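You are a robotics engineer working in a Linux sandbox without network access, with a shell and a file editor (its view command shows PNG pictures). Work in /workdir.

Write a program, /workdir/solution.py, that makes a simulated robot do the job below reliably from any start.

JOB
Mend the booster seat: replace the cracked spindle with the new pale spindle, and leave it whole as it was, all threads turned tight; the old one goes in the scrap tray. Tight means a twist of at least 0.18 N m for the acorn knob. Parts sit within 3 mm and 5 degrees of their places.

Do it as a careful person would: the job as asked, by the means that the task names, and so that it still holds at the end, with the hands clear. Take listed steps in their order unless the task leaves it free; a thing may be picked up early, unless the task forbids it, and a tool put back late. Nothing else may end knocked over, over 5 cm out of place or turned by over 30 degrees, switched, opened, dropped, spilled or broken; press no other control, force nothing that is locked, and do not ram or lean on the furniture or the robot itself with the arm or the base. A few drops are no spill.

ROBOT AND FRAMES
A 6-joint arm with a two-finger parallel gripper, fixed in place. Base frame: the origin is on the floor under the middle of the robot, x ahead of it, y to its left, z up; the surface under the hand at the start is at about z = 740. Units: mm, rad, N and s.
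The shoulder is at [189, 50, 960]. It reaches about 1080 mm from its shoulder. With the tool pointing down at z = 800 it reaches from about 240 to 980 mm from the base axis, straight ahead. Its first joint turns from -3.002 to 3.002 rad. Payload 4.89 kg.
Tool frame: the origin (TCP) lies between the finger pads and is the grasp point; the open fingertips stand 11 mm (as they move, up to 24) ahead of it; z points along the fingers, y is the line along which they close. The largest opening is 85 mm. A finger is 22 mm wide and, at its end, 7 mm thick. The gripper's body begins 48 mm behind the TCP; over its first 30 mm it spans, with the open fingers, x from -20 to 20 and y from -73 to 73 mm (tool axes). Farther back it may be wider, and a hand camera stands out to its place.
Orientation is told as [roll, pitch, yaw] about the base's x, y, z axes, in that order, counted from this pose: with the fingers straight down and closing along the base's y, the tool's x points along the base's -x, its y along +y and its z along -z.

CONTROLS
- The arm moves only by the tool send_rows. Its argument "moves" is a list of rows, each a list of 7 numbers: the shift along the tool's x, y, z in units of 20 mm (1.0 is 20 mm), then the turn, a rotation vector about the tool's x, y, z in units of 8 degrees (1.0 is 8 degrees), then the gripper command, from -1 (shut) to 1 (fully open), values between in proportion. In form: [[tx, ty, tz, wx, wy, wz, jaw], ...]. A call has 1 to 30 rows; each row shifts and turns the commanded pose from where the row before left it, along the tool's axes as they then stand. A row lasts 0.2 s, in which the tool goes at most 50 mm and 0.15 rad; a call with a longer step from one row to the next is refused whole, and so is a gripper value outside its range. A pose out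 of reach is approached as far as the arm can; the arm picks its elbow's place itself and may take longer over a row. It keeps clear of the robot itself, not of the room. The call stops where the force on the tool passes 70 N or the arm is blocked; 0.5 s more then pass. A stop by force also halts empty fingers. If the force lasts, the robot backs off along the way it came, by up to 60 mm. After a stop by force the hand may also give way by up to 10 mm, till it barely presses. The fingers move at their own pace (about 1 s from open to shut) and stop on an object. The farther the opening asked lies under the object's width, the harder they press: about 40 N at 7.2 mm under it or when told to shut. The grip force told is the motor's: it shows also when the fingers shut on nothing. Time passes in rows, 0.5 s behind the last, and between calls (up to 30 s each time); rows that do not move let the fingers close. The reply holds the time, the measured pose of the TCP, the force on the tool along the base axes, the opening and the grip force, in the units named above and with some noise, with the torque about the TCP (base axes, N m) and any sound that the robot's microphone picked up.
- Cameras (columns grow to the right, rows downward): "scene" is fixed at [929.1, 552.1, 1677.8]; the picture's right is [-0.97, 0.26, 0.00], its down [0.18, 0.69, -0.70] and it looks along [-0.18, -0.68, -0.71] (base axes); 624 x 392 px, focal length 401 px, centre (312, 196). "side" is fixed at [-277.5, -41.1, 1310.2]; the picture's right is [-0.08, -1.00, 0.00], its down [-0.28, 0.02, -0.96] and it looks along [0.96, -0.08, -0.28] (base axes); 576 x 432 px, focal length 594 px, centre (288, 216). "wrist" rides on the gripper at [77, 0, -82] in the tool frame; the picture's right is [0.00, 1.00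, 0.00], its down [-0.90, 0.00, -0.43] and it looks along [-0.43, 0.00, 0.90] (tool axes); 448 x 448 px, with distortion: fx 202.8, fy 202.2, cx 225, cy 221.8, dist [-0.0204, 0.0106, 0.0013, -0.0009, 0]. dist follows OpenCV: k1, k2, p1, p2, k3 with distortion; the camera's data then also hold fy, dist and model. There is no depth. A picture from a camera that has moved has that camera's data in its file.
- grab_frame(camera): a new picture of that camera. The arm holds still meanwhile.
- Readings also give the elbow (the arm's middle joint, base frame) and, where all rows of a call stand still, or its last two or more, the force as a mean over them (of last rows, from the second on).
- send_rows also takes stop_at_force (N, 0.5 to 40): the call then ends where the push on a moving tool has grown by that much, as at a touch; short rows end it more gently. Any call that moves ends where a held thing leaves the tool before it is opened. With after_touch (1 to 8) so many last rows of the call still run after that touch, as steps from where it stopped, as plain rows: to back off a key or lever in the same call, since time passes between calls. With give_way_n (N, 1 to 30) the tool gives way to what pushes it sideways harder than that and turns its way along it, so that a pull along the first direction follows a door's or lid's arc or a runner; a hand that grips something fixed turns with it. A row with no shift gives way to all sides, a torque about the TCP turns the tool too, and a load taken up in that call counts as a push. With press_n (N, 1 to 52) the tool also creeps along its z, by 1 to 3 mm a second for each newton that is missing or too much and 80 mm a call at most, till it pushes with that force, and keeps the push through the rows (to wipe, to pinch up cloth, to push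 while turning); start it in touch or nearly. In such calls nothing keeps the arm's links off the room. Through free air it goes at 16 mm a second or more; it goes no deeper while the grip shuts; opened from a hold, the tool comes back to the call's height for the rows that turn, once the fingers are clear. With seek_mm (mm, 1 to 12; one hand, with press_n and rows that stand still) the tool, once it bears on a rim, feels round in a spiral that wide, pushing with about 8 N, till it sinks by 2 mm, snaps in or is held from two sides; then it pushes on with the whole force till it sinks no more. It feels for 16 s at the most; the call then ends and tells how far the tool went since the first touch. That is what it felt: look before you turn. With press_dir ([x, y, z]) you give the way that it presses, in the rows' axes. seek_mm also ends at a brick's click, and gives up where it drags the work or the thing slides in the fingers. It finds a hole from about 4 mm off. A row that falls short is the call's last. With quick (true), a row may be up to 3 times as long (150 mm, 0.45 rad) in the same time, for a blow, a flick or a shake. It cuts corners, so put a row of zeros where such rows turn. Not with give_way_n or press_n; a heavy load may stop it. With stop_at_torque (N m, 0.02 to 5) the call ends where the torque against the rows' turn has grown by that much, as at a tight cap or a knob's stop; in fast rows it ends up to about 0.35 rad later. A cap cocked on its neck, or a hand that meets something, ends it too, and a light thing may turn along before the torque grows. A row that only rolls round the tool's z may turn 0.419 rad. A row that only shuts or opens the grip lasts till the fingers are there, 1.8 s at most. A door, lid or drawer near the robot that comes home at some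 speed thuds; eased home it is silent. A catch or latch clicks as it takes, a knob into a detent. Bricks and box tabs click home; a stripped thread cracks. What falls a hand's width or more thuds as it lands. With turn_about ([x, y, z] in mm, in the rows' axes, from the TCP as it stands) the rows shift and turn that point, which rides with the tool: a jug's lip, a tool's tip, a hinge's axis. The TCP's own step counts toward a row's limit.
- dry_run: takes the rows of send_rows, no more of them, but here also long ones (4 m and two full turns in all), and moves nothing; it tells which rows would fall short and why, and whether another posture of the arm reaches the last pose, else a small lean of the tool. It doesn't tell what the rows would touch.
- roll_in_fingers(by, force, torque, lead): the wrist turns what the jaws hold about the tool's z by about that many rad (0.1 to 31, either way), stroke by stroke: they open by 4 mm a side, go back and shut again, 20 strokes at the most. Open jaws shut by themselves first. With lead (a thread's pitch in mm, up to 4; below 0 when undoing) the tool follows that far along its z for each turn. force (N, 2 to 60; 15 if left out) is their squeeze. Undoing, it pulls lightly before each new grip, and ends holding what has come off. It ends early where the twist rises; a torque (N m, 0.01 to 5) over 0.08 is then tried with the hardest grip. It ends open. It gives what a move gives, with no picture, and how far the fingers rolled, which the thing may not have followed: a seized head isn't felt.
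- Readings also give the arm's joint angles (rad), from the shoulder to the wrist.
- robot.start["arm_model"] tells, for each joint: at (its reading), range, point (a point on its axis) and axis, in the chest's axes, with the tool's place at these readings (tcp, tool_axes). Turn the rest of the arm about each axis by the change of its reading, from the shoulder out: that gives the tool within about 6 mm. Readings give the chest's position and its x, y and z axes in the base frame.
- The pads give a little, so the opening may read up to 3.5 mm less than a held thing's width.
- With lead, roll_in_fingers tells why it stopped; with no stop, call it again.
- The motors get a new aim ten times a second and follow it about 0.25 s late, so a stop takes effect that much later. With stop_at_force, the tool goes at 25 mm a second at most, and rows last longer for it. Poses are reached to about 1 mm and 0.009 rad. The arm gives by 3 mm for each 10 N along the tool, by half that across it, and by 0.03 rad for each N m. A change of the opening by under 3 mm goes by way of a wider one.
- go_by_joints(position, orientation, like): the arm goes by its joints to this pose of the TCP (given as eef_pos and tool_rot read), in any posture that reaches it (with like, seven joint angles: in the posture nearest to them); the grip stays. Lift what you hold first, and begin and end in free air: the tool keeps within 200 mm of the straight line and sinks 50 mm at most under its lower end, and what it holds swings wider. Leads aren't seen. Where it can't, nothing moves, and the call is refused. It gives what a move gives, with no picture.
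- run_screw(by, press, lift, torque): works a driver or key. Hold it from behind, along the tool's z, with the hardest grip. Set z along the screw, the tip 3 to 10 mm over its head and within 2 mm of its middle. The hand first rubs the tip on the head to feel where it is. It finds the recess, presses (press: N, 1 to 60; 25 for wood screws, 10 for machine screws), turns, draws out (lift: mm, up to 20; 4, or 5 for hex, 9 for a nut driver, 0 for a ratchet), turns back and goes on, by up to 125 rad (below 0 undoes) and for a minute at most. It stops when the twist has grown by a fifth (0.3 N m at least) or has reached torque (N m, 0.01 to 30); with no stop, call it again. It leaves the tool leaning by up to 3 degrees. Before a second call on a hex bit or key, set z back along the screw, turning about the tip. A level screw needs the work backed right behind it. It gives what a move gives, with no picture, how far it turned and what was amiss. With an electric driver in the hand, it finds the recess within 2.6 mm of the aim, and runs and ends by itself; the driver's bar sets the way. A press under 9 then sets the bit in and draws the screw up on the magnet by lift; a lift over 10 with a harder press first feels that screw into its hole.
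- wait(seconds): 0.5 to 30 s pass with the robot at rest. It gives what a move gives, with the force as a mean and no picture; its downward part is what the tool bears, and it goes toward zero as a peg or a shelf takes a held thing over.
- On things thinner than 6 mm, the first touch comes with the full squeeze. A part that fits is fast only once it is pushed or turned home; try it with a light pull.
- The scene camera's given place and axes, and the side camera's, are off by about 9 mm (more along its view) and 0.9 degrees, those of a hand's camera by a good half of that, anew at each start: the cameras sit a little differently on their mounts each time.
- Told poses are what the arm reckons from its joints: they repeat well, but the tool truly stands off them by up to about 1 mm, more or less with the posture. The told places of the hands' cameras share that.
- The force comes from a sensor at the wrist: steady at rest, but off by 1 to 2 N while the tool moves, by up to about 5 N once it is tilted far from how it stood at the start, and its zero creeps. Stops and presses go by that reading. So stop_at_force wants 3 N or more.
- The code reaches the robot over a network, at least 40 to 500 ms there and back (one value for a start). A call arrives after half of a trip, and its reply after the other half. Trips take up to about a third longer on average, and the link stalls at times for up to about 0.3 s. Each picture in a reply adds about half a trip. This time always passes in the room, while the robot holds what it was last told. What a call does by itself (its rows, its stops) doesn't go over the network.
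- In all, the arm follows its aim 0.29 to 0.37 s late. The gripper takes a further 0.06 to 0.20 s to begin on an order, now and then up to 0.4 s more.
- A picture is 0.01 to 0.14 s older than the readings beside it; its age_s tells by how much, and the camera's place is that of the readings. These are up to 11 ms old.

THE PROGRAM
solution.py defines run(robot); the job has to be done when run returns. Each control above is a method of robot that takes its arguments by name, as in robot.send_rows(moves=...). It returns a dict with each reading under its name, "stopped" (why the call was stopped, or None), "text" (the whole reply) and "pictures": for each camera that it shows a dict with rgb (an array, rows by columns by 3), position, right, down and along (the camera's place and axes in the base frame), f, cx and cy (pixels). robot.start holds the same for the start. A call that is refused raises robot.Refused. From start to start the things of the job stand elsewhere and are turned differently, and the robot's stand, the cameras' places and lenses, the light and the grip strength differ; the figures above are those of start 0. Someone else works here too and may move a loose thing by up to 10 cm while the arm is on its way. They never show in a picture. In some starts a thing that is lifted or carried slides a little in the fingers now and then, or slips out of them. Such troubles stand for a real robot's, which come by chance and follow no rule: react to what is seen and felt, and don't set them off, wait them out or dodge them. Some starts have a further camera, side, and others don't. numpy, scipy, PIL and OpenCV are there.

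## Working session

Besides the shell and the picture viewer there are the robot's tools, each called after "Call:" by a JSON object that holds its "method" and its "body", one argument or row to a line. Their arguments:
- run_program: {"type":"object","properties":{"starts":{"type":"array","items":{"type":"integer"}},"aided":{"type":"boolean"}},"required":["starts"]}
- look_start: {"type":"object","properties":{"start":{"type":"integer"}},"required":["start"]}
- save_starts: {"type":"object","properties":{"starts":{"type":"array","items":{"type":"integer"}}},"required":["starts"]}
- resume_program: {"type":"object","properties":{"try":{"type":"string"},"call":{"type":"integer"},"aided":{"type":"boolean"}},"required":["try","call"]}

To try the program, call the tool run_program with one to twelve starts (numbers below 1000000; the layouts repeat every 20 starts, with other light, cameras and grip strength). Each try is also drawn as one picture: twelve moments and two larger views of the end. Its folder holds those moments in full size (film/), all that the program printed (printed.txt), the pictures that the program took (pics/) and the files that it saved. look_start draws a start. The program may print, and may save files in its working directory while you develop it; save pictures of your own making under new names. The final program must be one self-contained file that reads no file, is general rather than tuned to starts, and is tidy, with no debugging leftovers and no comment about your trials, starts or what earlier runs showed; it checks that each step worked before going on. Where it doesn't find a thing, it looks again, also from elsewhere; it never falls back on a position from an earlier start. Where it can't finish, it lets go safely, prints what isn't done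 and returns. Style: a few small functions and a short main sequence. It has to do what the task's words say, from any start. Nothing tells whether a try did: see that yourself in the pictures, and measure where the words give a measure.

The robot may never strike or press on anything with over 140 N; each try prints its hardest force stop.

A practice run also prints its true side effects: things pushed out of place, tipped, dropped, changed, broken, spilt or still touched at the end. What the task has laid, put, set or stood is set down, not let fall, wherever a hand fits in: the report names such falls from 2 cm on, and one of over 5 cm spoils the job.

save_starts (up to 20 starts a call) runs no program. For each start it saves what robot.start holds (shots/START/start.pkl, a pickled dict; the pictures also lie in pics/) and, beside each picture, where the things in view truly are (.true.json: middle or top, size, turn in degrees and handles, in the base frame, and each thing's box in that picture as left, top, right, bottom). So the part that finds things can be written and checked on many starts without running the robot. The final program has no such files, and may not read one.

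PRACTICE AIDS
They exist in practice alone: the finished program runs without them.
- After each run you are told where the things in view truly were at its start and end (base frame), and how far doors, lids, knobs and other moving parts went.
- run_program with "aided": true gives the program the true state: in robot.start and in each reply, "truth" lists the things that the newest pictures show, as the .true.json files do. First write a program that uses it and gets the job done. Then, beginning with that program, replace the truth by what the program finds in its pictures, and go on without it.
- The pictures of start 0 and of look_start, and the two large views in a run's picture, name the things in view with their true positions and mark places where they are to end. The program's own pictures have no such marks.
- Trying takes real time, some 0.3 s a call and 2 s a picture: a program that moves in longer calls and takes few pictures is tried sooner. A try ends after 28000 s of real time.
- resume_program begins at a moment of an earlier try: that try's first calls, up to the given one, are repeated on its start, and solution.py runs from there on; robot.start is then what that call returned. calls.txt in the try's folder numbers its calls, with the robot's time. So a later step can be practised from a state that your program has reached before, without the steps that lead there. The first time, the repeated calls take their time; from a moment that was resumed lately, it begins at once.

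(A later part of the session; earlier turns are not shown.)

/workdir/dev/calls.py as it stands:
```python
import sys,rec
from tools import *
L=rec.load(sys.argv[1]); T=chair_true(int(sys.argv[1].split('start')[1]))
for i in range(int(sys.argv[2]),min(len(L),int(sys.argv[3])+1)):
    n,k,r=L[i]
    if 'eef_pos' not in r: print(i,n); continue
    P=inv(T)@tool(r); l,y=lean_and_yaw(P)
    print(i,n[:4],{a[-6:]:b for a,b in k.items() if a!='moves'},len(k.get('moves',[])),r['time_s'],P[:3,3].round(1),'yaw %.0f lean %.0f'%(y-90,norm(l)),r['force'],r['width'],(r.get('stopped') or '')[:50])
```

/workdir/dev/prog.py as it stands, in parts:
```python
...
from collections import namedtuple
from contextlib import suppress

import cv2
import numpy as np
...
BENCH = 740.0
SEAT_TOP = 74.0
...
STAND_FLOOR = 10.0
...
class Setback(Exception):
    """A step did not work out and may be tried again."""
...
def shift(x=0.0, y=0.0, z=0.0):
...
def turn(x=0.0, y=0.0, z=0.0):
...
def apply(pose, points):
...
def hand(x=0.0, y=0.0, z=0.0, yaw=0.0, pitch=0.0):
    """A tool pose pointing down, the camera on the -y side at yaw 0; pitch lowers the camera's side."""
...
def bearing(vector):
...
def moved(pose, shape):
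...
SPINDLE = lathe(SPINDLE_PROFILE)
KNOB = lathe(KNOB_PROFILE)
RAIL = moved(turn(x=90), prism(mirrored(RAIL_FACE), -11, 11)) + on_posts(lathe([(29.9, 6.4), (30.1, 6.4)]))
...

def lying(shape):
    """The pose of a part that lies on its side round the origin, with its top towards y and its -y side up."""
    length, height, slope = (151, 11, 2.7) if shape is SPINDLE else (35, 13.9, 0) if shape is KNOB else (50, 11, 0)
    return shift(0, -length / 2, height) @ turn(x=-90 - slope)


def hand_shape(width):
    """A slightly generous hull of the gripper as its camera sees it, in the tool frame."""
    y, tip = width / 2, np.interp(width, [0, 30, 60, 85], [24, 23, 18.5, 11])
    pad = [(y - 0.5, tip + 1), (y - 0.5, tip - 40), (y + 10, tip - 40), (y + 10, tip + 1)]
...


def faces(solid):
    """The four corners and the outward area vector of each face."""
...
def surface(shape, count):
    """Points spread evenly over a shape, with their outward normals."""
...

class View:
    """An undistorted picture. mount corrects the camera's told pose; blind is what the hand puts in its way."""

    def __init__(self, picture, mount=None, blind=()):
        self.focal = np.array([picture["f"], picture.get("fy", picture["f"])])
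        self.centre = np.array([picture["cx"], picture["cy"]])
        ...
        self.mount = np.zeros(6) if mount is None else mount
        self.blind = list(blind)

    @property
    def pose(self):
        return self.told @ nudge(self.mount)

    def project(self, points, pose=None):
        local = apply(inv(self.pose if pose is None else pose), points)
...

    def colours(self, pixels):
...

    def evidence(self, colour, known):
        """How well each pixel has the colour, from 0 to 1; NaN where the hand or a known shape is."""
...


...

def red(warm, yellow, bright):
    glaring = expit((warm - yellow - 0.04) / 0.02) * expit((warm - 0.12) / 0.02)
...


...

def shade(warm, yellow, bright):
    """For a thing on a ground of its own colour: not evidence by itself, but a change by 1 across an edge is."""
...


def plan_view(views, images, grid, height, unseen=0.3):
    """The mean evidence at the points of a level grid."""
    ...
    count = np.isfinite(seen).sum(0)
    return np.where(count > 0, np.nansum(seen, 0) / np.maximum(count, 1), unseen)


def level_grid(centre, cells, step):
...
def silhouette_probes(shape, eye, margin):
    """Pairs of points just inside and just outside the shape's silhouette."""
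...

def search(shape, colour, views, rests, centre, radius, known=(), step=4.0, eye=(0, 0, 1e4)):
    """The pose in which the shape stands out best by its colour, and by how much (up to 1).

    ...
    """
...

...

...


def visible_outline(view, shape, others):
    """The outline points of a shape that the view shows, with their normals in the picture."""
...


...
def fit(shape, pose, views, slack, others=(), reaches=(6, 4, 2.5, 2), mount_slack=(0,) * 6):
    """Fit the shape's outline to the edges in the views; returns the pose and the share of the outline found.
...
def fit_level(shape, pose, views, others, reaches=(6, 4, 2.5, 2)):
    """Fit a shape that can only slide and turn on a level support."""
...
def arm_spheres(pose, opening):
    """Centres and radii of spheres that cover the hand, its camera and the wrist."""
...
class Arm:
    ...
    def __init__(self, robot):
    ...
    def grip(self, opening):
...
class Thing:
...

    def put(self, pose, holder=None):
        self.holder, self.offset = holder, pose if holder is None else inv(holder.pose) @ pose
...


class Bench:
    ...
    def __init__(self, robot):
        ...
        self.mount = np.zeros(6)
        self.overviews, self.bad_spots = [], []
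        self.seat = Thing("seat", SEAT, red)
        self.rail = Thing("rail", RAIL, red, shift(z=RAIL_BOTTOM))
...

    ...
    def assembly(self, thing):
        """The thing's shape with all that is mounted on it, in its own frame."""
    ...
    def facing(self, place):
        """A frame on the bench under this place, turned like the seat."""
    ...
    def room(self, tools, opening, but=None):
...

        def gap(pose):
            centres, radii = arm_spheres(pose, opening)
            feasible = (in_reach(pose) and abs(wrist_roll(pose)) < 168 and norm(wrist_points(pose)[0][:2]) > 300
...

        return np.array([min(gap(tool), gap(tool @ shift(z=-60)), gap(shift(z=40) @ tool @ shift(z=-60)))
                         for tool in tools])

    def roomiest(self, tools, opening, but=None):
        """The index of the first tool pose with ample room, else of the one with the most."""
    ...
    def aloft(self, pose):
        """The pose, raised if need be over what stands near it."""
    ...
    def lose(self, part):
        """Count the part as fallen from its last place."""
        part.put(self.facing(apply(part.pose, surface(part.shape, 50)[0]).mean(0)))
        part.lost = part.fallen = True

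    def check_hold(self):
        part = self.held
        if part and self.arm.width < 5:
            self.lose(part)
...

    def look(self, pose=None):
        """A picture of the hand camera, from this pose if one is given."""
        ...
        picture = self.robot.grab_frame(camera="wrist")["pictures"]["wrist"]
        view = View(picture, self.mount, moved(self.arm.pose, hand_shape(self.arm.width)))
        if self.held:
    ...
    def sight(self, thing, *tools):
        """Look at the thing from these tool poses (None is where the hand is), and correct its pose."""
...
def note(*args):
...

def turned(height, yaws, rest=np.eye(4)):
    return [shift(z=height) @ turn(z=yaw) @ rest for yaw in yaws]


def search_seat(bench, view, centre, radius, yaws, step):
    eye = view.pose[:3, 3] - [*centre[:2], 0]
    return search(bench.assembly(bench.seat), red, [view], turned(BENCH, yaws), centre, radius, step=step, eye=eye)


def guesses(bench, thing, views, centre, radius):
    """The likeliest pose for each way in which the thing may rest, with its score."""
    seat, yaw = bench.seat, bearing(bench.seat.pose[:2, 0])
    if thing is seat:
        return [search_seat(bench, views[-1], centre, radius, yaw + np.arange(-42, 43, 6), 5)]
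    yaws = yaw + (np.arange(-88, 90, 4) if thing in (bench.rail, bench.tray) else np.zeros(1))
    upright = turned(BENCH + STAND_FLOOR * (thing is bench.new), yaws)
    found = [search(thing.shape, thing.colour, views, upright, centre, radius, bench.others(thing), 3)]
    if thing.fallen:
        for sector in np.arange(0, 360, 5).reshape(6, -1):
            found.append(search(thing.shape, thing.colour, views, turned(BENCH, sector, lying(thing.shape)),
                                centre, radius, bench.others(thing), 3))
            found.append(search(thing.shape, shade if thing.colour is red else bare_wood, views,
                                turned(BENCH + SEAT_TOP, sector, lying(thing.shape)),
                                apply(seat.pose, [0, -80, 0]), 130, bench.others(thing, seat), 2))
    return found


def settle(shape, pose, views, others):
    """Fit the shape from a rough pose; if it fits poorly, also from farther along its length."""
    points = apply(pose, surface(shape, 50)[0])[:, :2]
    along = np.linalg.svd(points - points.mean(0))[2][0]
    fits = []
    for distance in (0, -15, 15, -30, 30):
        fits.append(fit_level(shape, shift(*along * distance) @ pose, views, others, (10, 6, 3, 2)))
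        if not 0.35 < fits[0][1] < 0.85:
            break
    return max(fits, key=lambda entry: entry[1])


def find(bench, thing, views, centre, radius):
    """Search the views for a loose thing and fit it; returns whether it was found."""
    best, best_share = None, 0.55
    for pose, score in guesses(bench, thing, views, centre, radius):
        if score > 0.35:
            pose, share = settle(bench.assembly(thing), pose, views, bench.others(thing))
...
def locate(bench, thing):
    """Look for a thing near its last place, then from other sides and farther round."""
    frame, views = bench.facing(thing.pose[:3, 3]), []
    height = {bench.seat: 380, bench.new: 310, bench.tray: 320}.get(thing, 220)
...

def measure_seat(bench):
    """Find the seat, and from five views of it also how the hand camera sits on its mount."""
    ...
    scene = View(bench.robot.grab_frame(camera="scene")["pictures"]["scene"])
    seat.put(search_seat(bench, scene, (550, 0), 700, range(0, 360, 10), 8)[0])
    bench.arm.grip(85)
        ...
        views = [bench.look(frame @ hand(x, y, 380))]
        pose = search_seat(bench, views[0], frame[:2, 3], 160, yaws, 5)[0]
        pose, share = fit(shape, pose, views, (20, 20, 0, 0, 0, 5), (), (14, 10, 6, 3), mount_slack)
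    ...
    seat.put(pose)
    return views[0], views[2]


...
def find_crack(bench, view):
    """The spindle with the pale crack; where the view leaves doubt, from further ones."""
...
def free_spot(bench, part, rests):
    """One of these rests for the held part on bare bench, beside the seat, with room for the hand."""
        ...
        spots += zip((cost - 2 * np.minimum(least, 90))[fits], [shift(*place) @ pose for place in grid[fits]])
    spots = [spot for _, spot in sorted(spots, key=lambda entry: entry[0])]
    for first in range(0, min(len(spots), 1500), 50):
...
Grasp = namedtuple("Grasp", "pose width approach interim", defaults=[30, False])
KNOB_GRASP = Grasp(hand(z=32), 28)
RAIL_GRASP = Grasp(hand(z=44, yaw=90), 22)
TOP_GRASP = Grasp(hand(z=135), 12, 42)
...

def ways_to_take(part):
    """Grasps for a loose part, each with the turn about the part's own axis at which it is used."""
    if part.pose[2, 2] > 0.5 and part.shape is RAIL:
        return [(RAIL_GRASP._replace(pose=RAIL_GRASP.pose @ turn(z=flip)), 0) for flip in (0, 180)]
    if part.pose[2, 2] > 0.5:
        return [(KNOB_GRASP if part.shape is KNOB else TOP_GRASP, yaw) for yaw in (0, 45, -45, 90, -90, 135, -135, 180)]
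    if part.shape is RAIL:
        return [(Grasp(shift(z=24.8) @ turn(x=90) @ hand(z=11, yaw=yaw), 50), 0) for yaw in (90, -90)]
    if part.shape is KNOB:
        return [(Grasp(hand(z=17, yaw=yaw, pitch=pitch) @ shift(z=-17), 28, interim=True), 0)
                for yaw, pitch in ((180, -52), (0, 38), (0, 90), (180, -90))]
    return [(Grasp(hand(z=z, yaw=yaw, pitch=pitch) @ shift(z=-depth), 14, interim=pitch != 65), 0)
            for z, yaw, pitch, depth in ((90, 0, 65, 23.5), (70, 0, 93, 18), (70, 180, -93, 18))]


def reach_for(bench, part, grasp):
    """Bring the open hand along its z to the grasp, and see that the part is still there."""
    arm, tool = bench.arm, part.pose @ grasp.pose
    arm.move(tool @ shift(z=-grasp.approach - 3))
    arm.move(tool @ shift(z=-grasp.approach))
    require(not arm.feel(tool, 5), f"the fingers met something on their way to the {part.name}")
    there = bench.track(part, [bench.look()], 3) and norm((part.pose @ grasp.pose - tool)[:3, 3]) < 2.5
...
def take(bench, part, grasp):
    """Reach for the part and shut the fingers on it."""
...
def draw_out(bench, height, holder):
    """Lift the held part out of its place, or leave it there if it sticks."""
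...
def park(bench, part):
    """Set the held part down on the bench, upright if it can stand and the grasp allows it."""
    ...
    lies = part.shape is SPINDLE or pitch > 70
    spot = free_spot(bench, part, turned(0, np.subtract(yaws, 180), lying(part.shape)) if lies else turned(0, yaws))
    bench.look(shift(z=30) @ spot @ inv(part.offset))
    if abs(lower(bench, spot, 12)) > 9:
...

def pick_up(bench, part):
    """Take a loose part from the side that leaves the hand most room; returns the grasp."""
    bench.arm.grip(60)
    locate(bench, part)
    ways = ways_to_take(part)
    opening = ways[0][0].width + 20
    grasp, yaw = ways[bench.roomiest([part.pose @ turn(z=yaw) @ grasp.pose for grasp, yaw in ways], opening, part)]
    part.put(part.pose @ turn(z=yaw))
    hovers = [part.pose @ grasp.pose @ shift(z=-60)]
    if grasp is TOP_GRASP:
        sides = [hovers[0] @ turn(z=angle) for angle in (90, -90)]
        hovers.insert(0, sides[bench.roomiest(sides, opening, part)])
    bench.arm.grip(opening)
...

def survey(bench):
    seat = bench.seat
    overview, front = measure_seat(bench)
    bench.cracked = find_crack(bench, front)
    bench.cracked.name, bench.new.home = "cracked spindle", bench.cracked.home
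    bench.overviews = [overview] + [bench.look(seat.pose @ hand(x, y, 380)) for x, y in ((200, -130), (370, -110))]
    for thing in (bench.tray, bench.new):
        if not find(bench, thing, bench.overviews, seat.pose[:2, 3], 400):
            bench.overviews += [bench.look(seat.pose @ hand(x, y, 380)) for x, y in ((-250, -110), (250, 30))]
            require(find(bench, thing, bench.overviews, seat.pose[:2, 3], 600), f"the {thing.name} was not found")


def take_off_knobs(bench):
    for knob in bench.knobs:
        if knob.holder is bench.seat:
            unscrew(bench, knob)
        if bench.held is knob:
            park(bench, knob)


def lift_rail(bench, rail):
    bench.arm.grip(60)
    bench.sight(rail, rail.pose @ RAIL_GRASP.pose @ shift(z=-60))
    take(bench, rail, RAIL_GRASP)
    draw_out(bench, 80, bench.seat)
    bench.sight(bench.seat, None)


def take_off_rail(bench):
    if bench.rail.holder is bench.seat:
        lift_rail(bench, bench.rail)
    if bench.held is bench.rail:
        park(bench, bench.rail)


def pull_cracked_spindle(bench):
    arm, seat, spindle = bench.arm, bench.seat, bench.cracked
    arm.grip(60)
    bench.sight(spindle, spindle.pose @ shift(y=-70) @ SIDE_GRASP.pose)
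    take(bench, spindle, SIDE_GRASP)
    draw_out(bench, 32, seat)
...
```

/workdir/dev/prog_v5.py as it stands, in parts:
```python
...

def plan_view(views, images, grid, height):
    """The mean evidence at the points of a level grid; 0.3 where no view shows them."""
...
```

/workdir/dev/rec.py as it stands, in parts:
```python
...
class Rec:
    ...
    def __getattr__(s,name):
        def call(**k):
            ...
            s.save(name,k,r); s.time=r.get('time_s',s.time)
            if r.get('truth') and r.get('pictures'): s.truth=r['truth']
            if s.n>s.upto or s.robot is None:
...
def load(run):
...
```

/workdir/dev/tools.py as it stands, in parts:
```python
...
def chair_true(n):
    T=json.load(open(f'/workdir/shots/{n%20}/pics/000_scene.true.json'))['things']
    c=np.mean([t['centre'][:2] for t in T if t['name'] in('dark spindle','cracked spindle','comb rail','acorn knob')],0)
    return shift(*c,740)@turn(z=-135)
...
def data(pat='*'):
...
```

View /workdir/v/m.png

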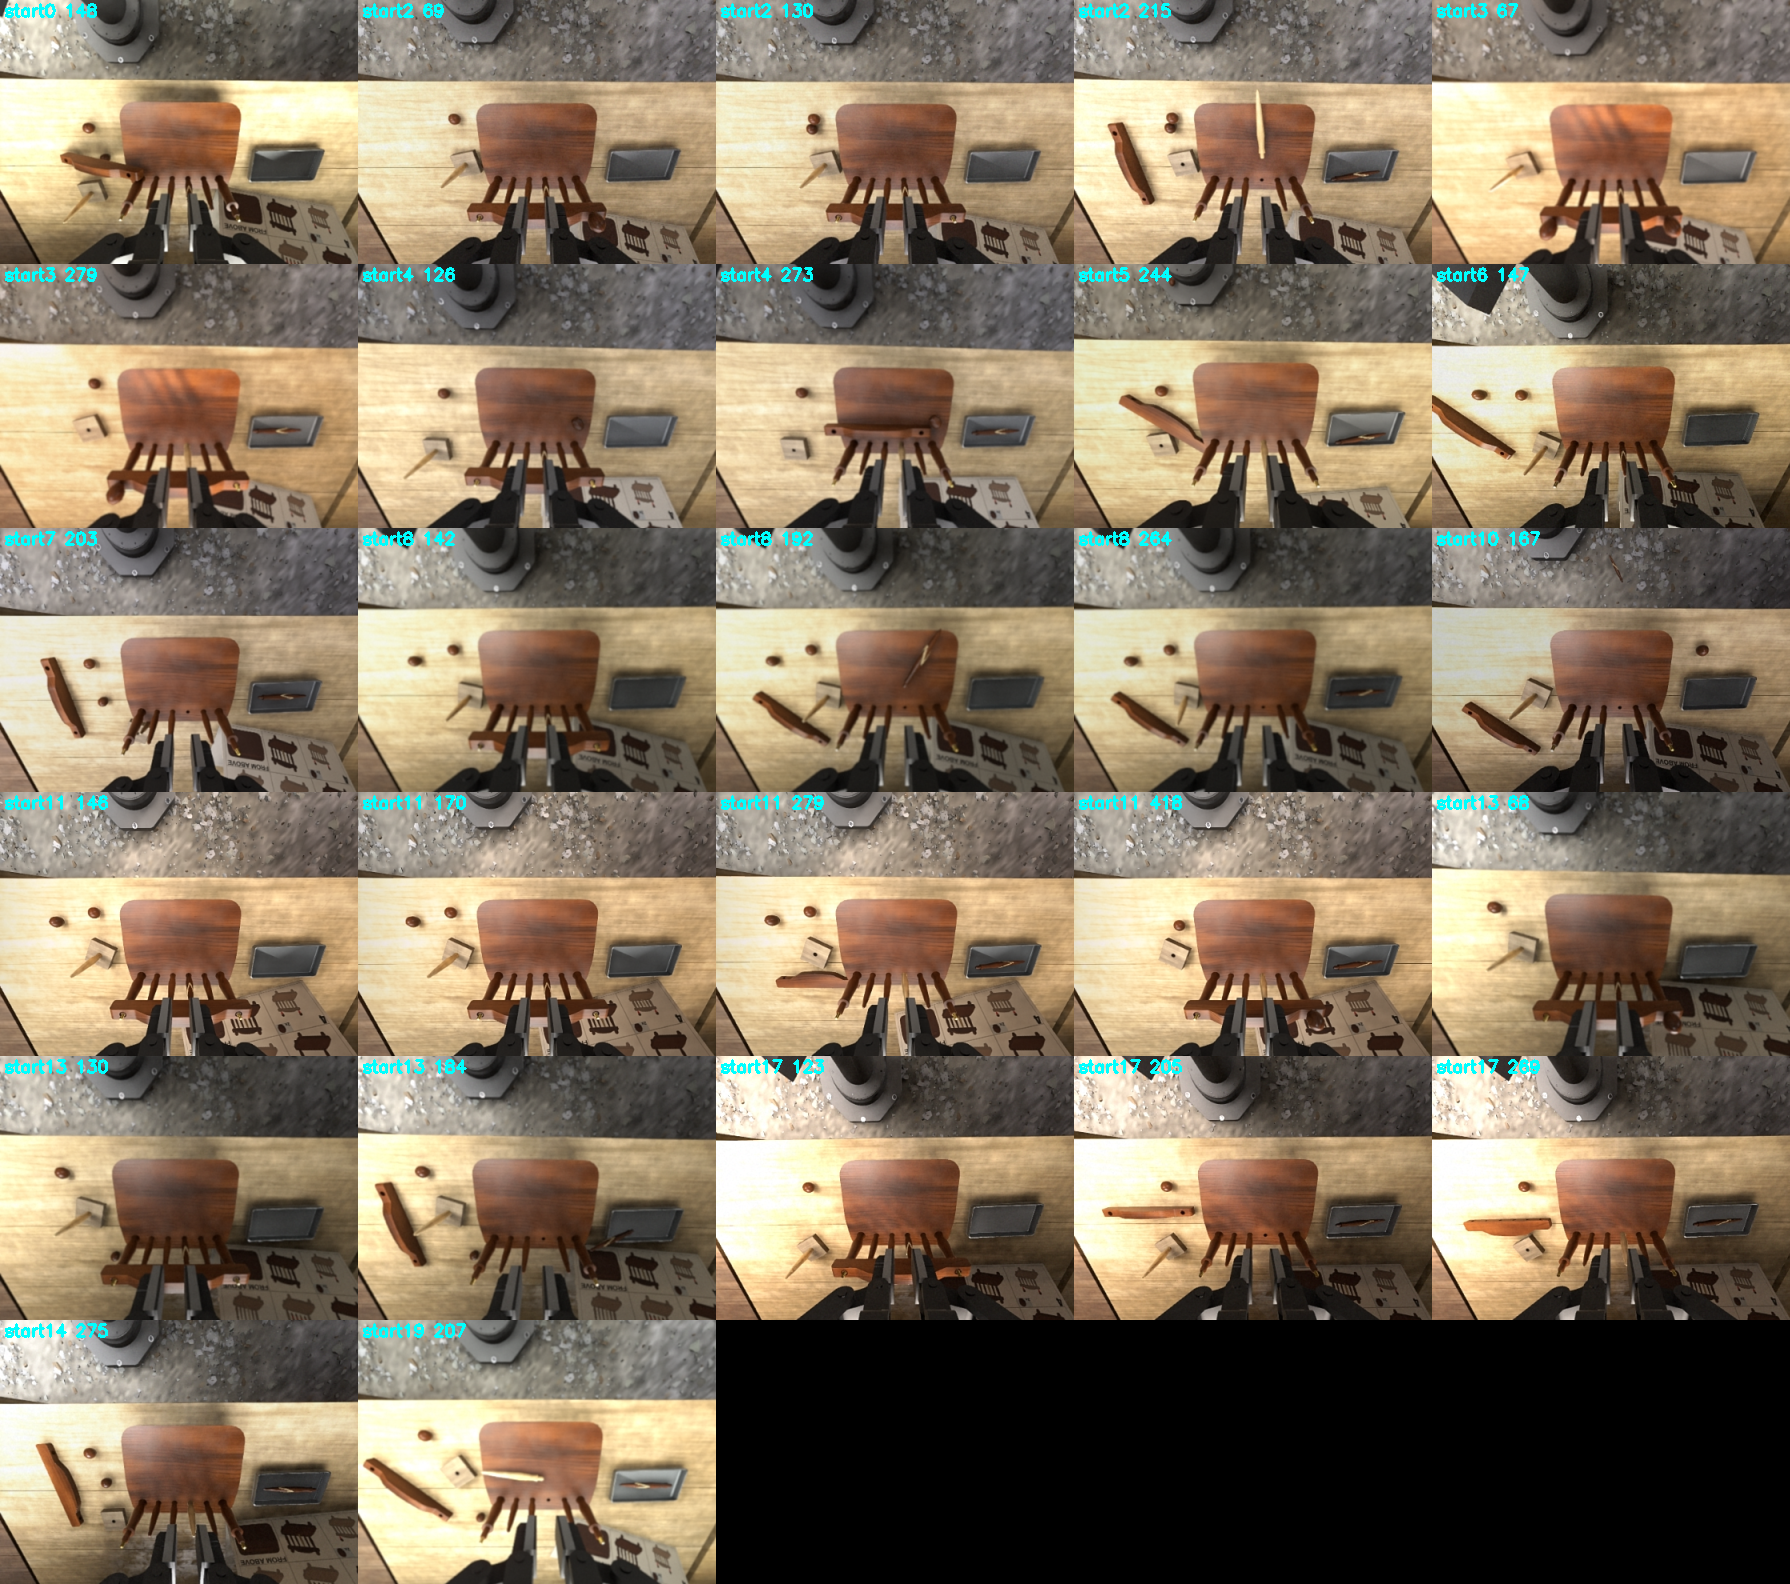

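```bash
cd /workdir/dev; cat > t11.py <<'E'
# collect the searches for fallen parts into data/falls.pkl
from tools import *
import rec
CEN={'knob':('acorn',17.5),'rail':('comb rail',25),'new':('pale spindle',75.5),'cracked':('cracked',75.5)}
def err(d,pose,truth=None):
    name,h=[v for k,v in CEN.items() if k in d['name']][0]; c=apply(pose,[0,0,h])
    ts=[t for t in truth or d['truth'] if name in t['name']]
    if not ts: return 999,-1
    t=min(ts,key=lambda t:norm(t['centre']-c)); return norm(t['centre']-c),t['tilt']
if __name__=='__main__':
    out={}
    for run in sys.argv[1:]:
        D=data(run); G={}
        for d in D:
            if (d['tag'].startswith('find') or d['tag']=='home') and len(d['views'])>=2 and d['n']>40 and d['name'] not in('seat','tray'): G.setdefault((d['n'],d['tag'][:4]),[]).append(d)
        last=None
        for (n,tag),ds in G.items():
            b=max(ds,key=lambda d:d['share']); e,tilt=err(b,b['pose'])
            if last is None or n-last>25 or len(b['views'])==2 and n-last>9: print()
            last=n
            print(run[4:],n,tag,b['name'][:5],len(b['views']),'%.2f'%b['share'],b['tag'][5:],'err %.0f tilt %d'%(e,tilt),end=' | ')
            if tag=='find': out[run,n]=b
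    pickle.dump(out,open('data/falls.pk','wb'))
E
python3 t11.py 024_start{0,2,3,4,5,6,7,8,10,11,13,17} | cut -c1-420
```

```text
start0 158 find rail 2 0.50 0.58 err 63 tilt 21 | start0 163 home rail 2 0.25  err 271 tilt 21 | start0 165 find rail 3 0.51 0.56 err 68 tilt 21 | start0 168 find rail 4 0.44 0.51 err 64 tilt 21 | start0 171 find rail 5 0.41 0.43 err 64 tilt 21 | start0 179 find rail 2 0.50 0.57 err 63 tilt 21 | start0 184 home rail 2 0.23  err 271 tilt 21 | start0 186 find rail 3 0.51 0.56 err 63 tilt 21 | start0 189 find rail 4 0.4
start2 80 find right 2 1.00 0.92 err 1 tilt 0 | 
start2 140 find left  2 0.98 0.77 err 1 tilt 0 | 
start2 224 find new s 2 0.94 0.72 err 1 tilt 93 | start2 229 find new s 2 0.95 0.73 err 1 tilt 93 | 
start2 283 find left  2 1.00 0.83 err 1 tilt 0 | 
start2 343 find right 2 1.00 0.90 err 1 tilt 0 | 
start3 78 find right 2 0.56 0.90 err 166 tilt 0 | 
start3 291 find left  2 0.94 0.88 err 2 tilt 0 | start3 298 find left  2 0.96 0.88 err 2 tilt 0 | 
start3 358 find right 2 0.65 0.54 err 284 tilt 0 | start3 367 find right 2 0.57 0.73 err 164 tilt 0 | start3 375 find right 2 0.57 0.93 err 166 tilt 0 | start3 384 find right 2 0.55 0.98 err 164 tilt 0 | start3 393 find right 2 0.50 0.91 err 164 tilt 0 | start3 398 home right 2 0.43  err 3 tilt 0 | start3 401 find right 3 0.48 0.95 err 166 tilt 0 | start3 404 find right 4 0.52 0.99 err 166 tilt 0 | start3 406 find ri
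start4 135 find left  2 0.53 0.48 err 269 tilt 90 | start4 139 home left  2 0.31  err 169 tilt 90 | start4 141 find left  3 0.48 0.58 err 271 tilt 90 | start4 143 find left  4 0.48 0.58 err 271 tilt 90 | start4 145 find left  5 0.43 0.98 err 63 tilt 90 | start4 152 find left  2 0.45 0.95 err 60 tilt 90 | start4 156 home left  2 0.56  err 169 tilt 90 | 
start4 175 find left  2 0.63 0.93 err 83 tilt 90 | 
start4 282 find rail 2 0.44 0.83 err 20 tilt 0 | start4 286 home rail 2 0.23  err 140 tilt 0 | start4 288 find rail 3 0.42 0.80 err 19 tilt 0 | start4 290 find rail 4 0.42 0.83 err 19 tilt 0 | start4 292 find rail 5 0.37 0.77 err 41 tilt 0 | start4 299 find rail 2 0.48 0.83 err 19 tilt 0 | start4 303 home rail 2 0.18  err 140 tilt 0 | start4 305 find rail 3 0.43 0.79 err 19 tilt 0 | start4 307 find rail 4 0.41 0.83 e
start5 254 find rail 2 0.91 0.92 err 1 tilt 90 | start5 261 find rail 2 0.91 0.91 err 1 tilt 90 | 
start5 271 find rail 2 0.90 0.91 err 1 tilt 90 | 
start5 281 find rail 2 0.92 0.91 err 1 tilt 90 | 
start5 291 find rail 2 0.92 0.91 err 1 tilt 90 | 
start5 301 find rail 2 0.91 0.90 err 1 tilt 90 | 
start6 157 find rail 2 0.96 0.93 err 1 tilt 0 | 
start6 232 find rail 2 0.96 0.93 err 1 tilt 0 | 
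start7 212 find new s 2 0.59 0.47 err 262 tilt 14 | start7 217 find new s 2 0.57 0.54 err 372 tilt 14 | 
start7 235 find new s 2 0.58 0.50 err 265 tilt 14 | 
start7 247 find new s 2 0.52 0.44 err 270 tilt 14 | start7 251 home new s 2 0.12  err 134 tilt 14 | start7 253 find new s 3 0.53 0.40 err 267 tilt 14 | start7 255 find new s 4 0.49 0.36 err 239 tilt 14 | start7 257 find new s 5 0.49 0.36 err 239 tilt 14 | start7 264 find new s 2 0.60 0.40 err 246 tilt 14 | start7 269 find new s 2 0.62 0.47 err 249 tilt 14 | 
start7 281 find new s 2 0.51 0.43 err 256 tilt 14 | start7 285 home new s 2 0.17  err 134 tilt 14 | start7 287 find new s 3 0.55 0.39 err 260 tilt 14 | start7 289 find new s 4 0.48 0.37 err 246 tilt 14 | start7 291 find new s 5 0.68 0.46 err 90 tilt 14 | start7 296 find new s 2 0.59 0.43 err 247 tilt 14 | 
start8 151 find rail 2 0.27 0.61 err 154 tilt 0 | start8 155 home rail 2 0.75  err 1 tilt 0 | 
start8 201 find crack 2 0.58 0.84 err 2 tilt 93 | start8 210 find crack 2 0.53 0.83 err 2 tilt 93 | start8 214 home crack 2 0.10  err 143 tilt 93 | start8 216 find crack 3 0.59 0.81 err 1 tilt 93 | 
start8 274 find new s 2 0.58 0.52 err 284 tilt 14 | start8 279 find new s 2 0.55 0.51 err 326 tilt 14 | 
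start8 290 find new s 2 0.59 0.50 err 258 tilt 14 | 
start10 177 find crack 2 0.55 0.93 err 870 tilt 93 | start10 182 home crack 2 0.18  err 1008 tilt 93 | start10 185 find crack 3 0.58 0.36 err 815 tilt 93 | 
start10 195 find crack 2 0.51 0.85 err 985 tilt 93 | start10 200 home crack 2 0.28  err 1008 tilt 93 | start10 203 find crack 3 0.51 0.92 err 871 tilt 93 | start10 205 find crack 4 0.47 0.89 err 869 tilt 93 | start10 208 find crack 5 0.48 0.83 err 965 tilt 93 | 
start10 222 find crack 2 0.52 0.87 err 870 tilt 93 | start10 227 home crack 2 0.27  err 1008 tilt 93 | start10 230 find crack 3 0.48 0.92 err 871 tilt 93 | start10 232 find crack 4 0.56 0.78 err 984 tilt 93 | 
start10 245 find crack 2 0.63 0.77 err 970 tilt 93 | 
start10 257 find crack 2 0.56 0.80 err 871 tilt 93 | 
start10 268 find crack 2 0.52 0.82 err 953 tilt 93 | start10 273 home crack 2 0.23  err 1008 tilt 93 | start10 276 find crack 3 0.51 0.91 err 870 tilt 93 | start10 278 find crack 4 0.49 0.87 err 975 tilt 93 | start10 281 find crack 5 0.49 0.82 err 967 tilt 93 | 
start11 155 find rail 2 0.54 0.69 err 151 tilt 0 | start11 159 home rail 2 0.93  err 2 tilt 0 | 
start11 179 find rail 2 0.50 0.78 err 253 tilt 0 | start11 183 home rail 2 0.93  err 1 tilt 0 | 
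start11 289 find rail 2 0.90 0.97 err 1 tilt 90 | start11 296 find rail 2 0.90 0.95 err 1 tilt 90 | 
start11 429 find right 2 1.00 0.88 err 1 tilt 0 | start11 436 find right 2 1.00 0.88 err 1 tilt 0 | 
start13 79 find right 2 1.00 0.92 err 1 tilt 0 | 
start13 140 find left  2 0.92 0.90 err 1 tilt 0 | 
start13 193 find crack 2 0.64 0.44 err 52 tilt 73 | start13 202 find crack 2 0.47 0.54 err 184 tilt 73 | start13 206 home crack 2 0.17  err 233 tilt 73 | start13 209 find crack 3 0.58 0.41 err 27 tilt 73 | 
start13 220 find crack 2 0.38 0.66 err 142 tilt 73 | start13 224 home crack 2 0.16  err 233 tilt 73 | start13 227 find crack 3 0.47 0.40 err 40 tilt 73 | start13 229 find crack 4 0.47 0.39 err 60 tilt 73 | start13 232 find crack 5 0.47 0.38 err 27 tilt 73 | 
start13 244 find crack 2 0.58 0.38 err 34 tilt 73 | 
start13 258 find crack 2 0.39 0.74 err 152 tilt 73 | start13 262 home crack 2 0.20  err 233 tilt 73 | start13 265 find crack 3 0.47 0.40 err 27 tilt 73 | start13 267 find crack 4 0.51 0.37 err 27 tilt 73 | start13 270 find crack 5 0.47 0.37 err 55 tilt 73 | 
start13 284 find crack 2 0.48 0.93 err 200 tilt 73 | start13 288 home crack 2 0.13  err 233 tilt 73 | start13 291 find crack 3 0.50 0.35 err 29 tilt 73 | start13 293 find crack 4 0.43 0.90 err 199 tilt 73 | start13 296 find crack 5 0.46 0.37 err 54 tilt 73 | 
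start17 132 find left  2 0.76 0.89 err 225 tilt 0 | 
start17 214 find new s 2 0.85 0.35 err 258 tilt 0 | start17 219 find new s 2 0.49 0.36 err 215 tilt 0 | start17 223 home new s 2 0.35  err 317 tilt 0 | start17 225 find new s 3 0.49 0.43 err 348 tilt 0 | start17 227 find new s 4 0.87 0.42 err 2 tilt 0 | 
start17 280 find rail 2 0.94 0.68 err 0 tilt 90 | start17 285 find rail 2 0.93 0.75 err 0 tilt 90 | start17 293 find rail 2 0.93 0.75 err 1 tilt 90 | start17 301 find rail 2 0.94 0.75 err 0 tilt 90 | start17 309 find rail 2 0.93 0.75 err 0 tilt 90 | start17 317 find rail 2 0.93 0.74 err 0 tilt 90 | 
```

```bash
cd /workdir/dev; python3 calls.py 024_start5 60 76 | cut -c1-170; grep -v "hold\|track" ../runs/024_start5/notes.txt | sed -n 8,16p | cut -c1-170; python3 - <<'E'
from tools import *
import rec
for run in ['024_start2','024_start3','024_start5','024_start6','024_start11','024_start4','024_start7','024_start17']:
    L=rec.load(run); n=int(run.split('start')[1]); T=chair_true(n)
    tr=[t for _,_,r in L for t in (r.get('truth') or []) if r.get('pictures')]
    c=[t for t in tr if t['name']=='cracked spindle'][-1]; s=[t for t in tr if t['name']=='scrap']
    room=[l for l in open(f'/workdir/runs/{run}/notes.txt') if 'room tray' in l]
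    print(run,apply(inv(T),c['centre'])-apply(inv(T),s[-1]['top']),c['yaw']-s[-1]['yaw'],np.subtract(s[-1]['top'],s[0]['top']),room[-1][-70:-1] if room else '')
E
```

```text
60 send {} 1 118.0 [105.1  -0.3 266.7] yaw -149 lean 0 [-0.8, -0.1, -0.5] 38.4 
61 send {} 1 119.6 [105.4  -0.2 266.8] yaw -149 lean 0 [-0.9, -0.9, 0.8] 27.7 
62 send {} 14 123.2 [105.4   0.1 267.6] yaw -200 lean 0 [-0.3, -0.6, 0.3] 27.7 
63 send {'_force': 4} 1 124.4 [105.5  -0.3 280. ] yaw -200 lean 0 [-0.8, 0.0, 0.1] 27.7 
64 send {} 1 125.7 [105.5  -0.3 280. ] yaw -200 lean 0 [-0.8, 0.2, 0.1] 40.0 
65 send {} 1 127.2 [105.6   0.  286.9] yaw -200 lean 0 [-2.5, 1.1, 12.8] 19.3 
66 send {} 1 129.1 [105.2   0.4 286.7] yaw -200 lean 0 [-0.8, 0.0, 0.0] 38.1 
67 send {} 14 132.7 [105.4  -0.5 280.1] yaw -149 lean 0 [-0.8, 0.4, 0.7] 38.1 
68 send {} 1 133.7 [104.4   0.2 267.3] yaw -149 lean 0 [-0.9, 0.5, -0.5] 38.1 
69 send {} 1 135.2 [105.3   0.6 267.9] yaw -149 lean 1 [-1.5, -2.2, 0.9] 27.2 
70 send {} 14 138.8 [104.4  -0.1 268.9] yaw -199 lean 0 [2.4, 0.7, -0.7] 27.2 
71 send {'_force': 4} 1 139.9 [104.4  -0.1 269.2] yaw -199 lean 0 [-1.3, 0.2, -0.6] 27.2 stopped in row 1: the force on the tool changed by
72 send {} 1 141.0 [104.3  -0.1 268.9] yaw -199 lean 0 [-0.7, 0.1, -0.6] 38.1 
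73 send {} 14 144.6 [104.9  -0.2 269. ] yaw -149 lean 0 [-0.5, 0.3, 0.3] 38.1 
74 send {} 1 145.5 [104.9  -0.1 268.2] yaw -149 lean 0 [-0.5, 0.0, 0.4] 38.1 
75 send {} 1 147.0 [104.9  -0.1 268.3] yaw -149 lean 0 [-0.5, -1.0, 0.3] 27.7 
76 send {} 14 150.6 [104.9   0.4 269.1] yaw -199 lean 0 [-0.3, -0.3, -0.4] 27.7 
164 336s lowered rail -0.03 
186 376s find 0.65 tray 0.78 err [ 1.9 -0.7  0. ] tilt None dyaw 0.0
186 376s room tray 0.00  [-99.  -28.2 -99.    1.6 -99.  -30.5  20.   19.4 -99.  -99. ]
197 404s in tray  1504.00 
201 411s find 0.73 new spindle 0.94 err [ 0.4 -0.7  0.5] tilt 0
201 411s room new spindle 0.00  [ 20.  20.  20.  20.  20.  20.  20. -99.]
201 411s room new spindle 0.00  [20. 20.]
224 453s lowered new spindle 0.20 
225 453s mate new spindle 0.20 
024_start2 [-2.1 31.8  8. ] 282.0 [-2.  2.  0.] y 0.00  [-99.  -25.3 -99.    3.5 -99.  -28.6  20.   20.  -99.  -99. ]
024_start3 [17.  -2.8  8. ] 90.0 [0. 0. 0.] y 0.00  [ 20.   -7.5  20.   20.  -99.  -20.1  20.   20.  -99.  -17.2]
024_start5 [-4.9 30.4  8. ] 283.0 [-2.  2.  0.] y 0.00  [-99.  -28.2 -99.    1.6 -99.  -30.5  20.   19.4 -99.  -99. ]
024_start6 [17.  -5.7  8. ] 91.0 [0. 0. 0.] y 0.00  [ 20.  -18.3  20.    9.5  20.  -24.5  20.   20.  -99.  -14.2]
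024_start11 [-4.2 12.7  8. ] 90.0 [-1.  1.  0.] y 0.00  [-99.   -3.   20.   20.  -99.  -19.4  20.   20.  -99.  -99. ]
024_start4 [-1.4  2.8  8. ] 91.0 [-1.  2.  0.] y 0.00  [-99.  -30.   20.   -7.6 -99.  -31.8  20.   20.  -99.  -14.4]
024_start7 [-1.4  0.   8. ] 91.0 [-1.  1.  0.] y 0.00  [-99.   -6.1  20.   20.  -99.  -19.3  20.   20.  -99.  -17.3]
024_start17 [-2.8  7.1  8. ] 90.0 [0. 0. 0.] y 0.00  [ 20.   -2.7  20.   20.   20.  -18.4  20.   20.  -99.  -18.2]
```

```bash
cd /workdir/dev; cat > ed7.py <<'E'
s=open('prog_v6.py').read()
def rep(a,b,n=1):
    global s
    assert s.count(a)==n,(s.count(a),a)
    s=s.replace(a,b)
def between(a,b,new):
    global s
    i=s.index(a); j=s.index(b,i); s=s[:i]+new+s[j:]

between('def lying(shape):','def hand_shape','''def turned(height, yaws, rest=np.eye(4)):
    return [shift(z=height) @ turn(z=yaw) @ rest for yaw in yaws]


def resting(shape, tilt, lean=0.0):
    """The pose of a part that rests round the origin, tipped towards y and leaning along x."""
    pose = turn(y=lean) @ turn(x=-tilt)
    points = np.concatenate([solid.reshape(-1, 3) for solid in moved(pose, shape)])
    low, high = points.min(0), points.max(0)
    return shift(*-(low + high)[:2] / 2, -low[2]) @ pose


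def ways_to_rest(shape, height):
    """How a fallen part may stand, lie or lean on a support of this height."""
    if shape is RAIL:
        ways = [(tilt, lean, 4) for tilt in (0, 90) for lean in (0, 18, -18)]
    elif shape is KNOB:
        ways = [(0, 0, 360), (90, 0, 30)]
    else:
        ways = [(0, 0, 360), (15, 0, 20), (35, 0, 10), (55, 0, 8), (75, 0, 6), (93, 0, 6), (110, 0, 6)]
    return [rest for tilt, lean, step in ways
            for rest in turned(height, range(0, 360, step), resting(shape, tilt, lean))]


''')
rep('''def turned(height, yaws, rest=np.eye(4)):
    return [shift(z=height) @ turn(z=yaw) @ rest for yaw in yaws]


def search_seat''','def search_seat')

between('class View:','    def __init__(self, picture','''def tones(rgb):
    """The logarithms of red over green, of green over blue, and of green."""
    level = np.log(cv2.GaussianBlur(np.float32(rgb), (0, 0), 0.7) + 3)
    return np.dstack([level[..., 0] - level[..., 1], level[..., 1] - level[..., 2], level[..., 1]])


class View:
    """An undistorted picture. mount corrects the camera's told pose; blind is what the hand puts in its way."""

''')
rep('''    def __init__(self, picture, mount=None, blind=()):
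''','''    def __init__(self, picture, mount=None, tool=None, blind=()):
''')
rep('''        self.blind = list(blind)
''','''        self.tool, self.blind = tool, list(blind)
''')
between('    def evidence(self, colour, known):','def red(warm','''    def masked(self, image, known):
        """The image with NaN where the hand or a known shape is."""
        mask = np.zeros(image.shape, np.uint8)
        for solid in self.blind + list(known):
            for quad in self.project(np.stack(faces(solid)[:4], 2)).reshape(-1, 4, 2):
                cv2.fillConvexPoly(mask, np.int32(quad.clip(-1e4, 1e4).round()), 1)
        return np.where(cv2.dilate(mask, np.ones((5, 5))), np.nan, image).astype(np.float32)

    def evidence(self, colour, known=()):
        """How well each pixel has the colour, from 0 to 1."""
        warm, yellow, _ = cv2.split(tones(self.rgb))
        return self.masked(colour(warm, yellow, self.rgb[..., 1]), known)

    def changes(self, before, known):
        """How clearly each pixel differs from an earlier view from the same place, from 0 to 1."""
        rays = (np.dstack(np.meshgrid(*map(np.arange, self.size))) - self.centre) / self.focal
        far = apply(self.pose, 400 * np.dstack([rays, np.ones(rays.shape[:2])]))
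        old, new = tones(before.colours(before.project(far))), tones(self.rgb)
        new -= np.median(new - old, (0, 1))
        excess = np.maximum(new - cv2.dilate(old, None), cv2.erode(old, None) - new).clip(0)
        return self.masked(expit((norm(excess * [2, 2, 0.7], axis=2) - 0.12) / 0.03), known)


''')
between('def shade(warm','def plan_view','')
rep('def plan_view(views, images, grid, height, unseen=0.3):','def plan_view(views, images, grid, height):')
rep('np.maximum(count, 1), unseen)','np.maximum(count, 1), 0.3)')
between('def search(shape, colour','def visible_outline','''def search(shape, views, images, rests, centre, radius, step, eye=(0, 0, 1e4)):
    """For each rest, where the shape stands out best in the images of evidence; (score, pose) pairs, the best first.

    rests are the ways it may lie, as poses at x = y = 0; each is tried everywhere within radius of centre.
    """
    probes = [np.rint(silhouette_probes(moved(rest, shape), np.array(eye), 3 * step) / [step, step, 6]).astype(int)
              for rest in rests]
    every = np.concatenate(probes).reshape(-1, 3)
    cells, border = int(radius / step), abs(every[:, :2]).max()
    grid = level_grid(centre, cells + border, step)
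    plans = {z: np.float32(plan_view(views, images, grid, 6 * z)) for z in set(every[:, 2])}

    def window(x, y, z):
        return plans[z][border + x:border + x + 2 * cells + 1, border + y:border + y + 2 * cells + 1]

    found = []
    for rest, pairs in zip(rests, probes):
        score = sum(window(*inside) - window(*outside) for inside, outside in pairs) / len(pairs)
        x, y = np.unravel_index(score.argmax(), score.shape)
        found.append((score[x, y], shift(*grid[border + x, border + y]) @ rest))
    return sorted(found, key=first, reverse=True)


''')
rep('from contextlib import suppress\n','from contextlib import suppress\nfrom operator import itemgetter\n')
rep('key=first, reverse=True','key=itemgetter(0), reverse=True')
rep('sorted(spots, key=lambda entry: entry[0])','sorted(spots, key=itemgetter(0))')
rep('max(fits, key=lambda entry: entry[1])','max(fits, key=itemgetter(1))')

rep('''    def put(self, pose, holder=None):''','''    @property
    def middle(self):
        return apply(self.pose, surface(self.shape, 50)[0]).mean(0)

    def put(self, pose, holder=None):''')
rep('''        self.overviews, self.bad_spots = [], []
''','''        self.overviews, self.references, self.first_places, self.bad_spots = [], [], [], []
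''')
rep('''        def gap(pose):
            centres, radii = arm_spheres(pose, opening)''','''        def gap(pose, width):
            centres, radii = arm_spheres(pose, width)''')
rep('''        return np.array([min(gap(tool), gap(tool @ shift(z=-60)), gap(shift(z=40) @ tool @ shift(z=-60)))
                         for tool in tools])''','''        return np.array([min(gap(pose, width) for pose in (tool, tool @ shift(z=-60), shift(z=40) @ tool @ shift(z=-60)))
                         for tool, width in zip(tools, np.broadcast_to(opening, len(tools)))])''')
rep('self.facing(apply(part.pose, surface(part.shape, 50)[0]).mean(0))','self.facing(part.middle)')
rep('if part and self.arm.width < 5:','if part and self.arm.width < (5 if part.shape is SPINDLE else 20):')
rep('View(picture, self.mount, moved(','View(picture, self.mount, self.arm.pose, moved(')

between('def search_seat','def measure_seat','''def search_seat(bench, view, centre, radius, yaws, step):
    eye = view.pose[:3, 3] - [*centre[:2], 0]
    shape = bench.assembly(bench.seat)
    return search(shape, [view], [view.evidence(red)], turned(BENCH, yaws), centre, radius, step, eye)[0]


def settle(shape, pose, views, others):
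    """Fit the shape from a rough pose; if it fits poorly, also from farther along its length."""
    fits = []
    for distance in (0, -15, 15, -30, 30):
        fits.append(fit_level(shape, pose @ shift(distance), views, others, (10, 6, 3, 2)))
        if not 0.35 < fits[0][1] < 0.85:
            break
    return max(fits, key=itemgetter(1))


def find(bench, thing, views, centre, radius):
    """Search the views for an upright thing by its colour, and fit it; returns whether it was found."""
    yaw, others = bearing(bench.seat.pose[:2, 0]), bench.others(thing)
    if thing is bench.seat:
        score, pose = search_seat(bench, views[-1], centre, radius, yaw + np.arange(-42, 43, 6), 5)
    else:
        yaws = yaw + (np.arange(-88, 90, 4) if thing in (bench.rail, bench.tray) else np.zeros(1))
        rests = turned(BENCH + STAND_FLOOR * (thing is bench.new), yaws)
        images = [view.evidence(thing.colour, others) for view in views]
        score, pose = search(thing.shape, views, images, rests, centre, radius, 3)[0]
    pose, share = settle(bench.assembly(thing), pose, views, others)
    note(f"find {score:.2f}", thing, share, pose, views)
    if score < 0.35 or share < 0.55:
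        return False
    thing.put(pose)
    thing.fallen = False
    if thing is bench.new:
        bench.stand.put(pose)
    return True


def search_changes(bench, part, views):
    """Where a fallen part would best explain what has changed since the survey, on the bench or on the seat."""
    seat, found = bench.seat, []
    for support, height, centre, radius in ((None, BENCH, part.middle, 300),
                                            (seat, BENCH + SEAT_TOP, apply(seat.pose, [0, -80, 0]), 130)):
        known = bench.others(part, support) + bench.first_places
        images = [view.changes(before, known) for view, before in zip(views, bench.references)]
        found += search(part.shape, views, images, ways_to_rest(part.shape, height), centre, radius, 4)
    return sorted(found, key=itemgetter(0), reverse=True)


def find_fallen(bench, part):
    """Take the survey's views again and fit the part to the change in them; returns whether it was found."""
    bench.arm.grip(85)
    views = [bench.look(before.tool) for before in bench.references]
    found = search_changes(bench, part, views)
    best_score, best = found[0]
    note("changed", part, best_score, best, views)
    if best_score < 0.25:
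        return False
    frame = bench.facing(apply(best, surface(part.shape, 50)[0]).mean(0))
    views += [bench.look(bench.aloft(frame @ hand(x, -20, 170))) for x in (60, -60)]
    tilt = 0 if part.shape is KNOB else 10
    slack = (8, 8, 8, tilt, 10, 10 * (part.shape is RAIL))
    fits = [fit(part.shape, pose, views, slack, bench.others(part), (8, 5, 3, 2))
            for score, pose in found[:13] if score > 0.7 * best_score]
    pose, share = max(fits, key=itemgetter(1))
    note("fallen", part, share, pose, views)
    if share > 0.45:
        part.put(pose)
    return not part.lost


def back_in_place(bench, part):
    """Whether a fallen part has come down in its place on the seat."""
    home = bench.seat.pose @ part.home
    views = [bench.look(bench.aloft(bench.facing(home[:3, 3]) @ hand(x, -110, 300, 0, 35))) for x in (50, -50)]
    pose, share = fit(part.shape, shift(z=4) @ home, views, (0, 0, 4, 0, 0, 0), bench.others(part), (10, 6, 3, 2))
    note("home", part, share, pose, views)
    taken = any(other.holder is bench.seat and other.home is part.home for other in bench.things)
    if share > 0.45 and not taken:
        part.put(home, bench.seat)
    return part.holder is bench.seat


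def locate(bench, thing):
    """Look for a thing near its last place, then from other sides and farther round."""
    if thing.fallen and (find_fallen(bench, thing) or back_in_place(bench, thing)):
        return
    frame, views = bench.facing(thing.middle), []
    height = {bench.seat: 380, bench.new: 310, bench.tray: 320}.get(thing, 220)
    needed = 2 if thing is bench.tray or thing.fallen else 1
    if thing is bench.new:
        bench.stand.offset = None
    for x, y, radius in ((0, 0, 130), (120, -40, 140), (-120, -40, 200), (0, -100, 300), (0, 100, 300)):
        views.append(bench.look(bench.aloft(frame @ hand(x, y - max(0, height - 250) * 0.9, height))))
        if len(views) >= needed and find(bench, thing, views, frame[:2, 3], radius):
            return
    thing.lost, thing.fallen = True, thing.home is not None
    raise Setback(f"the {thing.name} was not found")


''')
rep('bench.facing(thing.middle), []','bench.facing(thing.pose[:3, 3]), []')
rep('range(0, 360, 10), 8)[0])','range(0, 360, 10), 8)[1])')
rep('160, yaws, 5)[0]','160, yaws, 5)[1]')
rep('    return views[0], views[2]\n','    return views\n')

rep('RAIL_GRASP = Grasp(hand(z=44, yaw=90), 22)','RAIL_GRASP = Grasp(hand(z=31, yaw=90), 22, 44)')
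between('def ways_to_take','def reach_for','''def ways_to_take(part):
    """Grasps for a loose part, the best first, each with the turn about the part's own axis at which it is used."""
    upright, yaws = part.pose[2, 2] > 0.5, (0, 45, -45, 90, -90, 135, -135, 180)
    if part.shape is RAIL and upright:
        return [(RAIL_GRASP._replace(pose=shift(x) @ RAIL_GRASP.pose @ turn(z=flip), interim=x != 0), 0)
                for x in (0, 60, -60) for flip in (0, 180)]
    if part.shape is RAIL:
        return [(Grasp(shift(x, 0, width / 2) @ turn(x=90) @ hand(z=z, yaw=yaw), width, interim=x != 0), 0)
                for x, z, width in ((0, 11, 50), (100, 13, 30), (-100, 13, 30)) for yaw in (90, -90)]
    if part.shape is KNOB:
        aslant = [Grasp(hand(z=17, yaw=yaw, pitch=pitch) @ shift(z=-17), 28, interim=True)
                  for yaw, pitch in ((0, 38), (180, -52), (0, 90), (180, -90))]
        return list(product((KNOB_GRASP, aslant[0]), yaws) if upright else product(aslant, [0]))
    if upright:
        return list(product([TOP_GRASP], yaws))
    return [(Grasp(hand(z=z, yaw=yaw, pitch=pitch) @ shift(z=-depth), 14, interim=pitch != 65), 0)
            for z, yaw, pitch, depth in ((90, 0, 65, 23.5), (70, 0, 93, 18), (70, 180, -93, 18),
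                                         (35, 0, 93, 18), (105, 180, -93, 19))]


''')
rep('from operator import itemgetter\n','from itertools import product\nfrom operator import itemgetter\n')
rep('''    spot = free_spot(bench, part, turned(0, np.subtract(yaws, 180), lying(part.shape)) if lies else turned(0, yaws))
''','''    lying = resting(part.shape, 92.7 if part.shape is SPINDLE else 90)
    spot = free_spot(bench, part, turned(0, np.subtract(yaws, 180), lying) if lies else turned(0, yaws))
''')
between('def pick_up','    if grasp is TOP_GRASP:\n        sides','''def pick_up(bench, part):
    """Take a loose part from the side that leaves the hand most room; returns the grasp."""
    if not part.fallen:
        bench.arm.grip(60)
        locate(bench, part)
    ways = ways_to_take(part)
    tools, openings = zip(*[(part.pose @ turn(z=yaw) @ grasp.pose, grasp.width + 20) for grasp, yaw in ways])
    grasp, yaw = ways[bench.roomiest(tools, openings, part)]
    opening = grasp.width + 20
    part.put(part.pose @ turn(z=yaw))
    hovers = [part.pose @ grasp.pose @ shift(z=-grasp.approach - 30)]
''')
between('def survey(bench):','def pull_cracked_spindle','''def survey(bench):
    seat, loose = bench.seat, (bench.tray, bench.new)
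    views = measure_seat(bench)
    bench.cracked = find_crack(bench, views[2])
    bench.cracked.name, bench.new.home = "cracked spindle", bench.cracked.home
    bench.overviews = views[:1]
    for places in (((-250, -110), (200, -130), (370, -110)), ((250, 30), (-250, 30))):
        bench.overviews += [bench.look(seat.pose @ hand(x, y, 380)) for x, y in places]
        if all(find(bench, thing, bench.overviews, seat.pose[:2, 3], 100 * len(bench.overviews)) for thing in loose):
            break
    else:
        raise Setback("the tray and the new spindle were not both found")
    bench.references = bench.overviews[::-1] + views[1:]
    parts = (bench.new, bench.cracked, bench.rail, *bench.knobs)
    bench.first_places = [solid for part in parts for solid in moved(part.pose, part.shape)]


def set_aside(bench, part, take_off):
    """Put a part of the seat on the bench; also one that has fallen on the seat or leans on it."""
    if part.holder is bench.seat:
        take_off(bench, part)
    elif part.holder is None and part.middle[2] > BENCH + 40:
        pick_up(bench, part)
    if bench.held is part:
        park(bench, part)


def take_off_knobs(bench):
    for knob in bench.knobs:
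        set_aside(bench, knob, unscrew)


def lift_rail(bench, rail):
    bench.arm.grip(60)
    bench.sight(rail, rail.pose @ RAIL_GRASP.pose @ shift(z=-73))
    take(bench, rail, RAIL_GRASP)
    draw_out(bench, 80, bench.seat)
    bench.sight(bench.seat, None)


def take_off_rail(bench):
    set_aside(bench, bench.rail, lift_rail)


''')
open('prog.py','w').write(s)
E
python3 ed7.py && python3 -c "import prog" && grep -n "shade\|lying(" prog.py; awk 'length>120{print FILENAME": "FNR": "length}' prog.py
```

```text
prog.py: 475: 121
prog.py: 630: 121
prog.py: 878: 122
prog.py: 1212: 121
```

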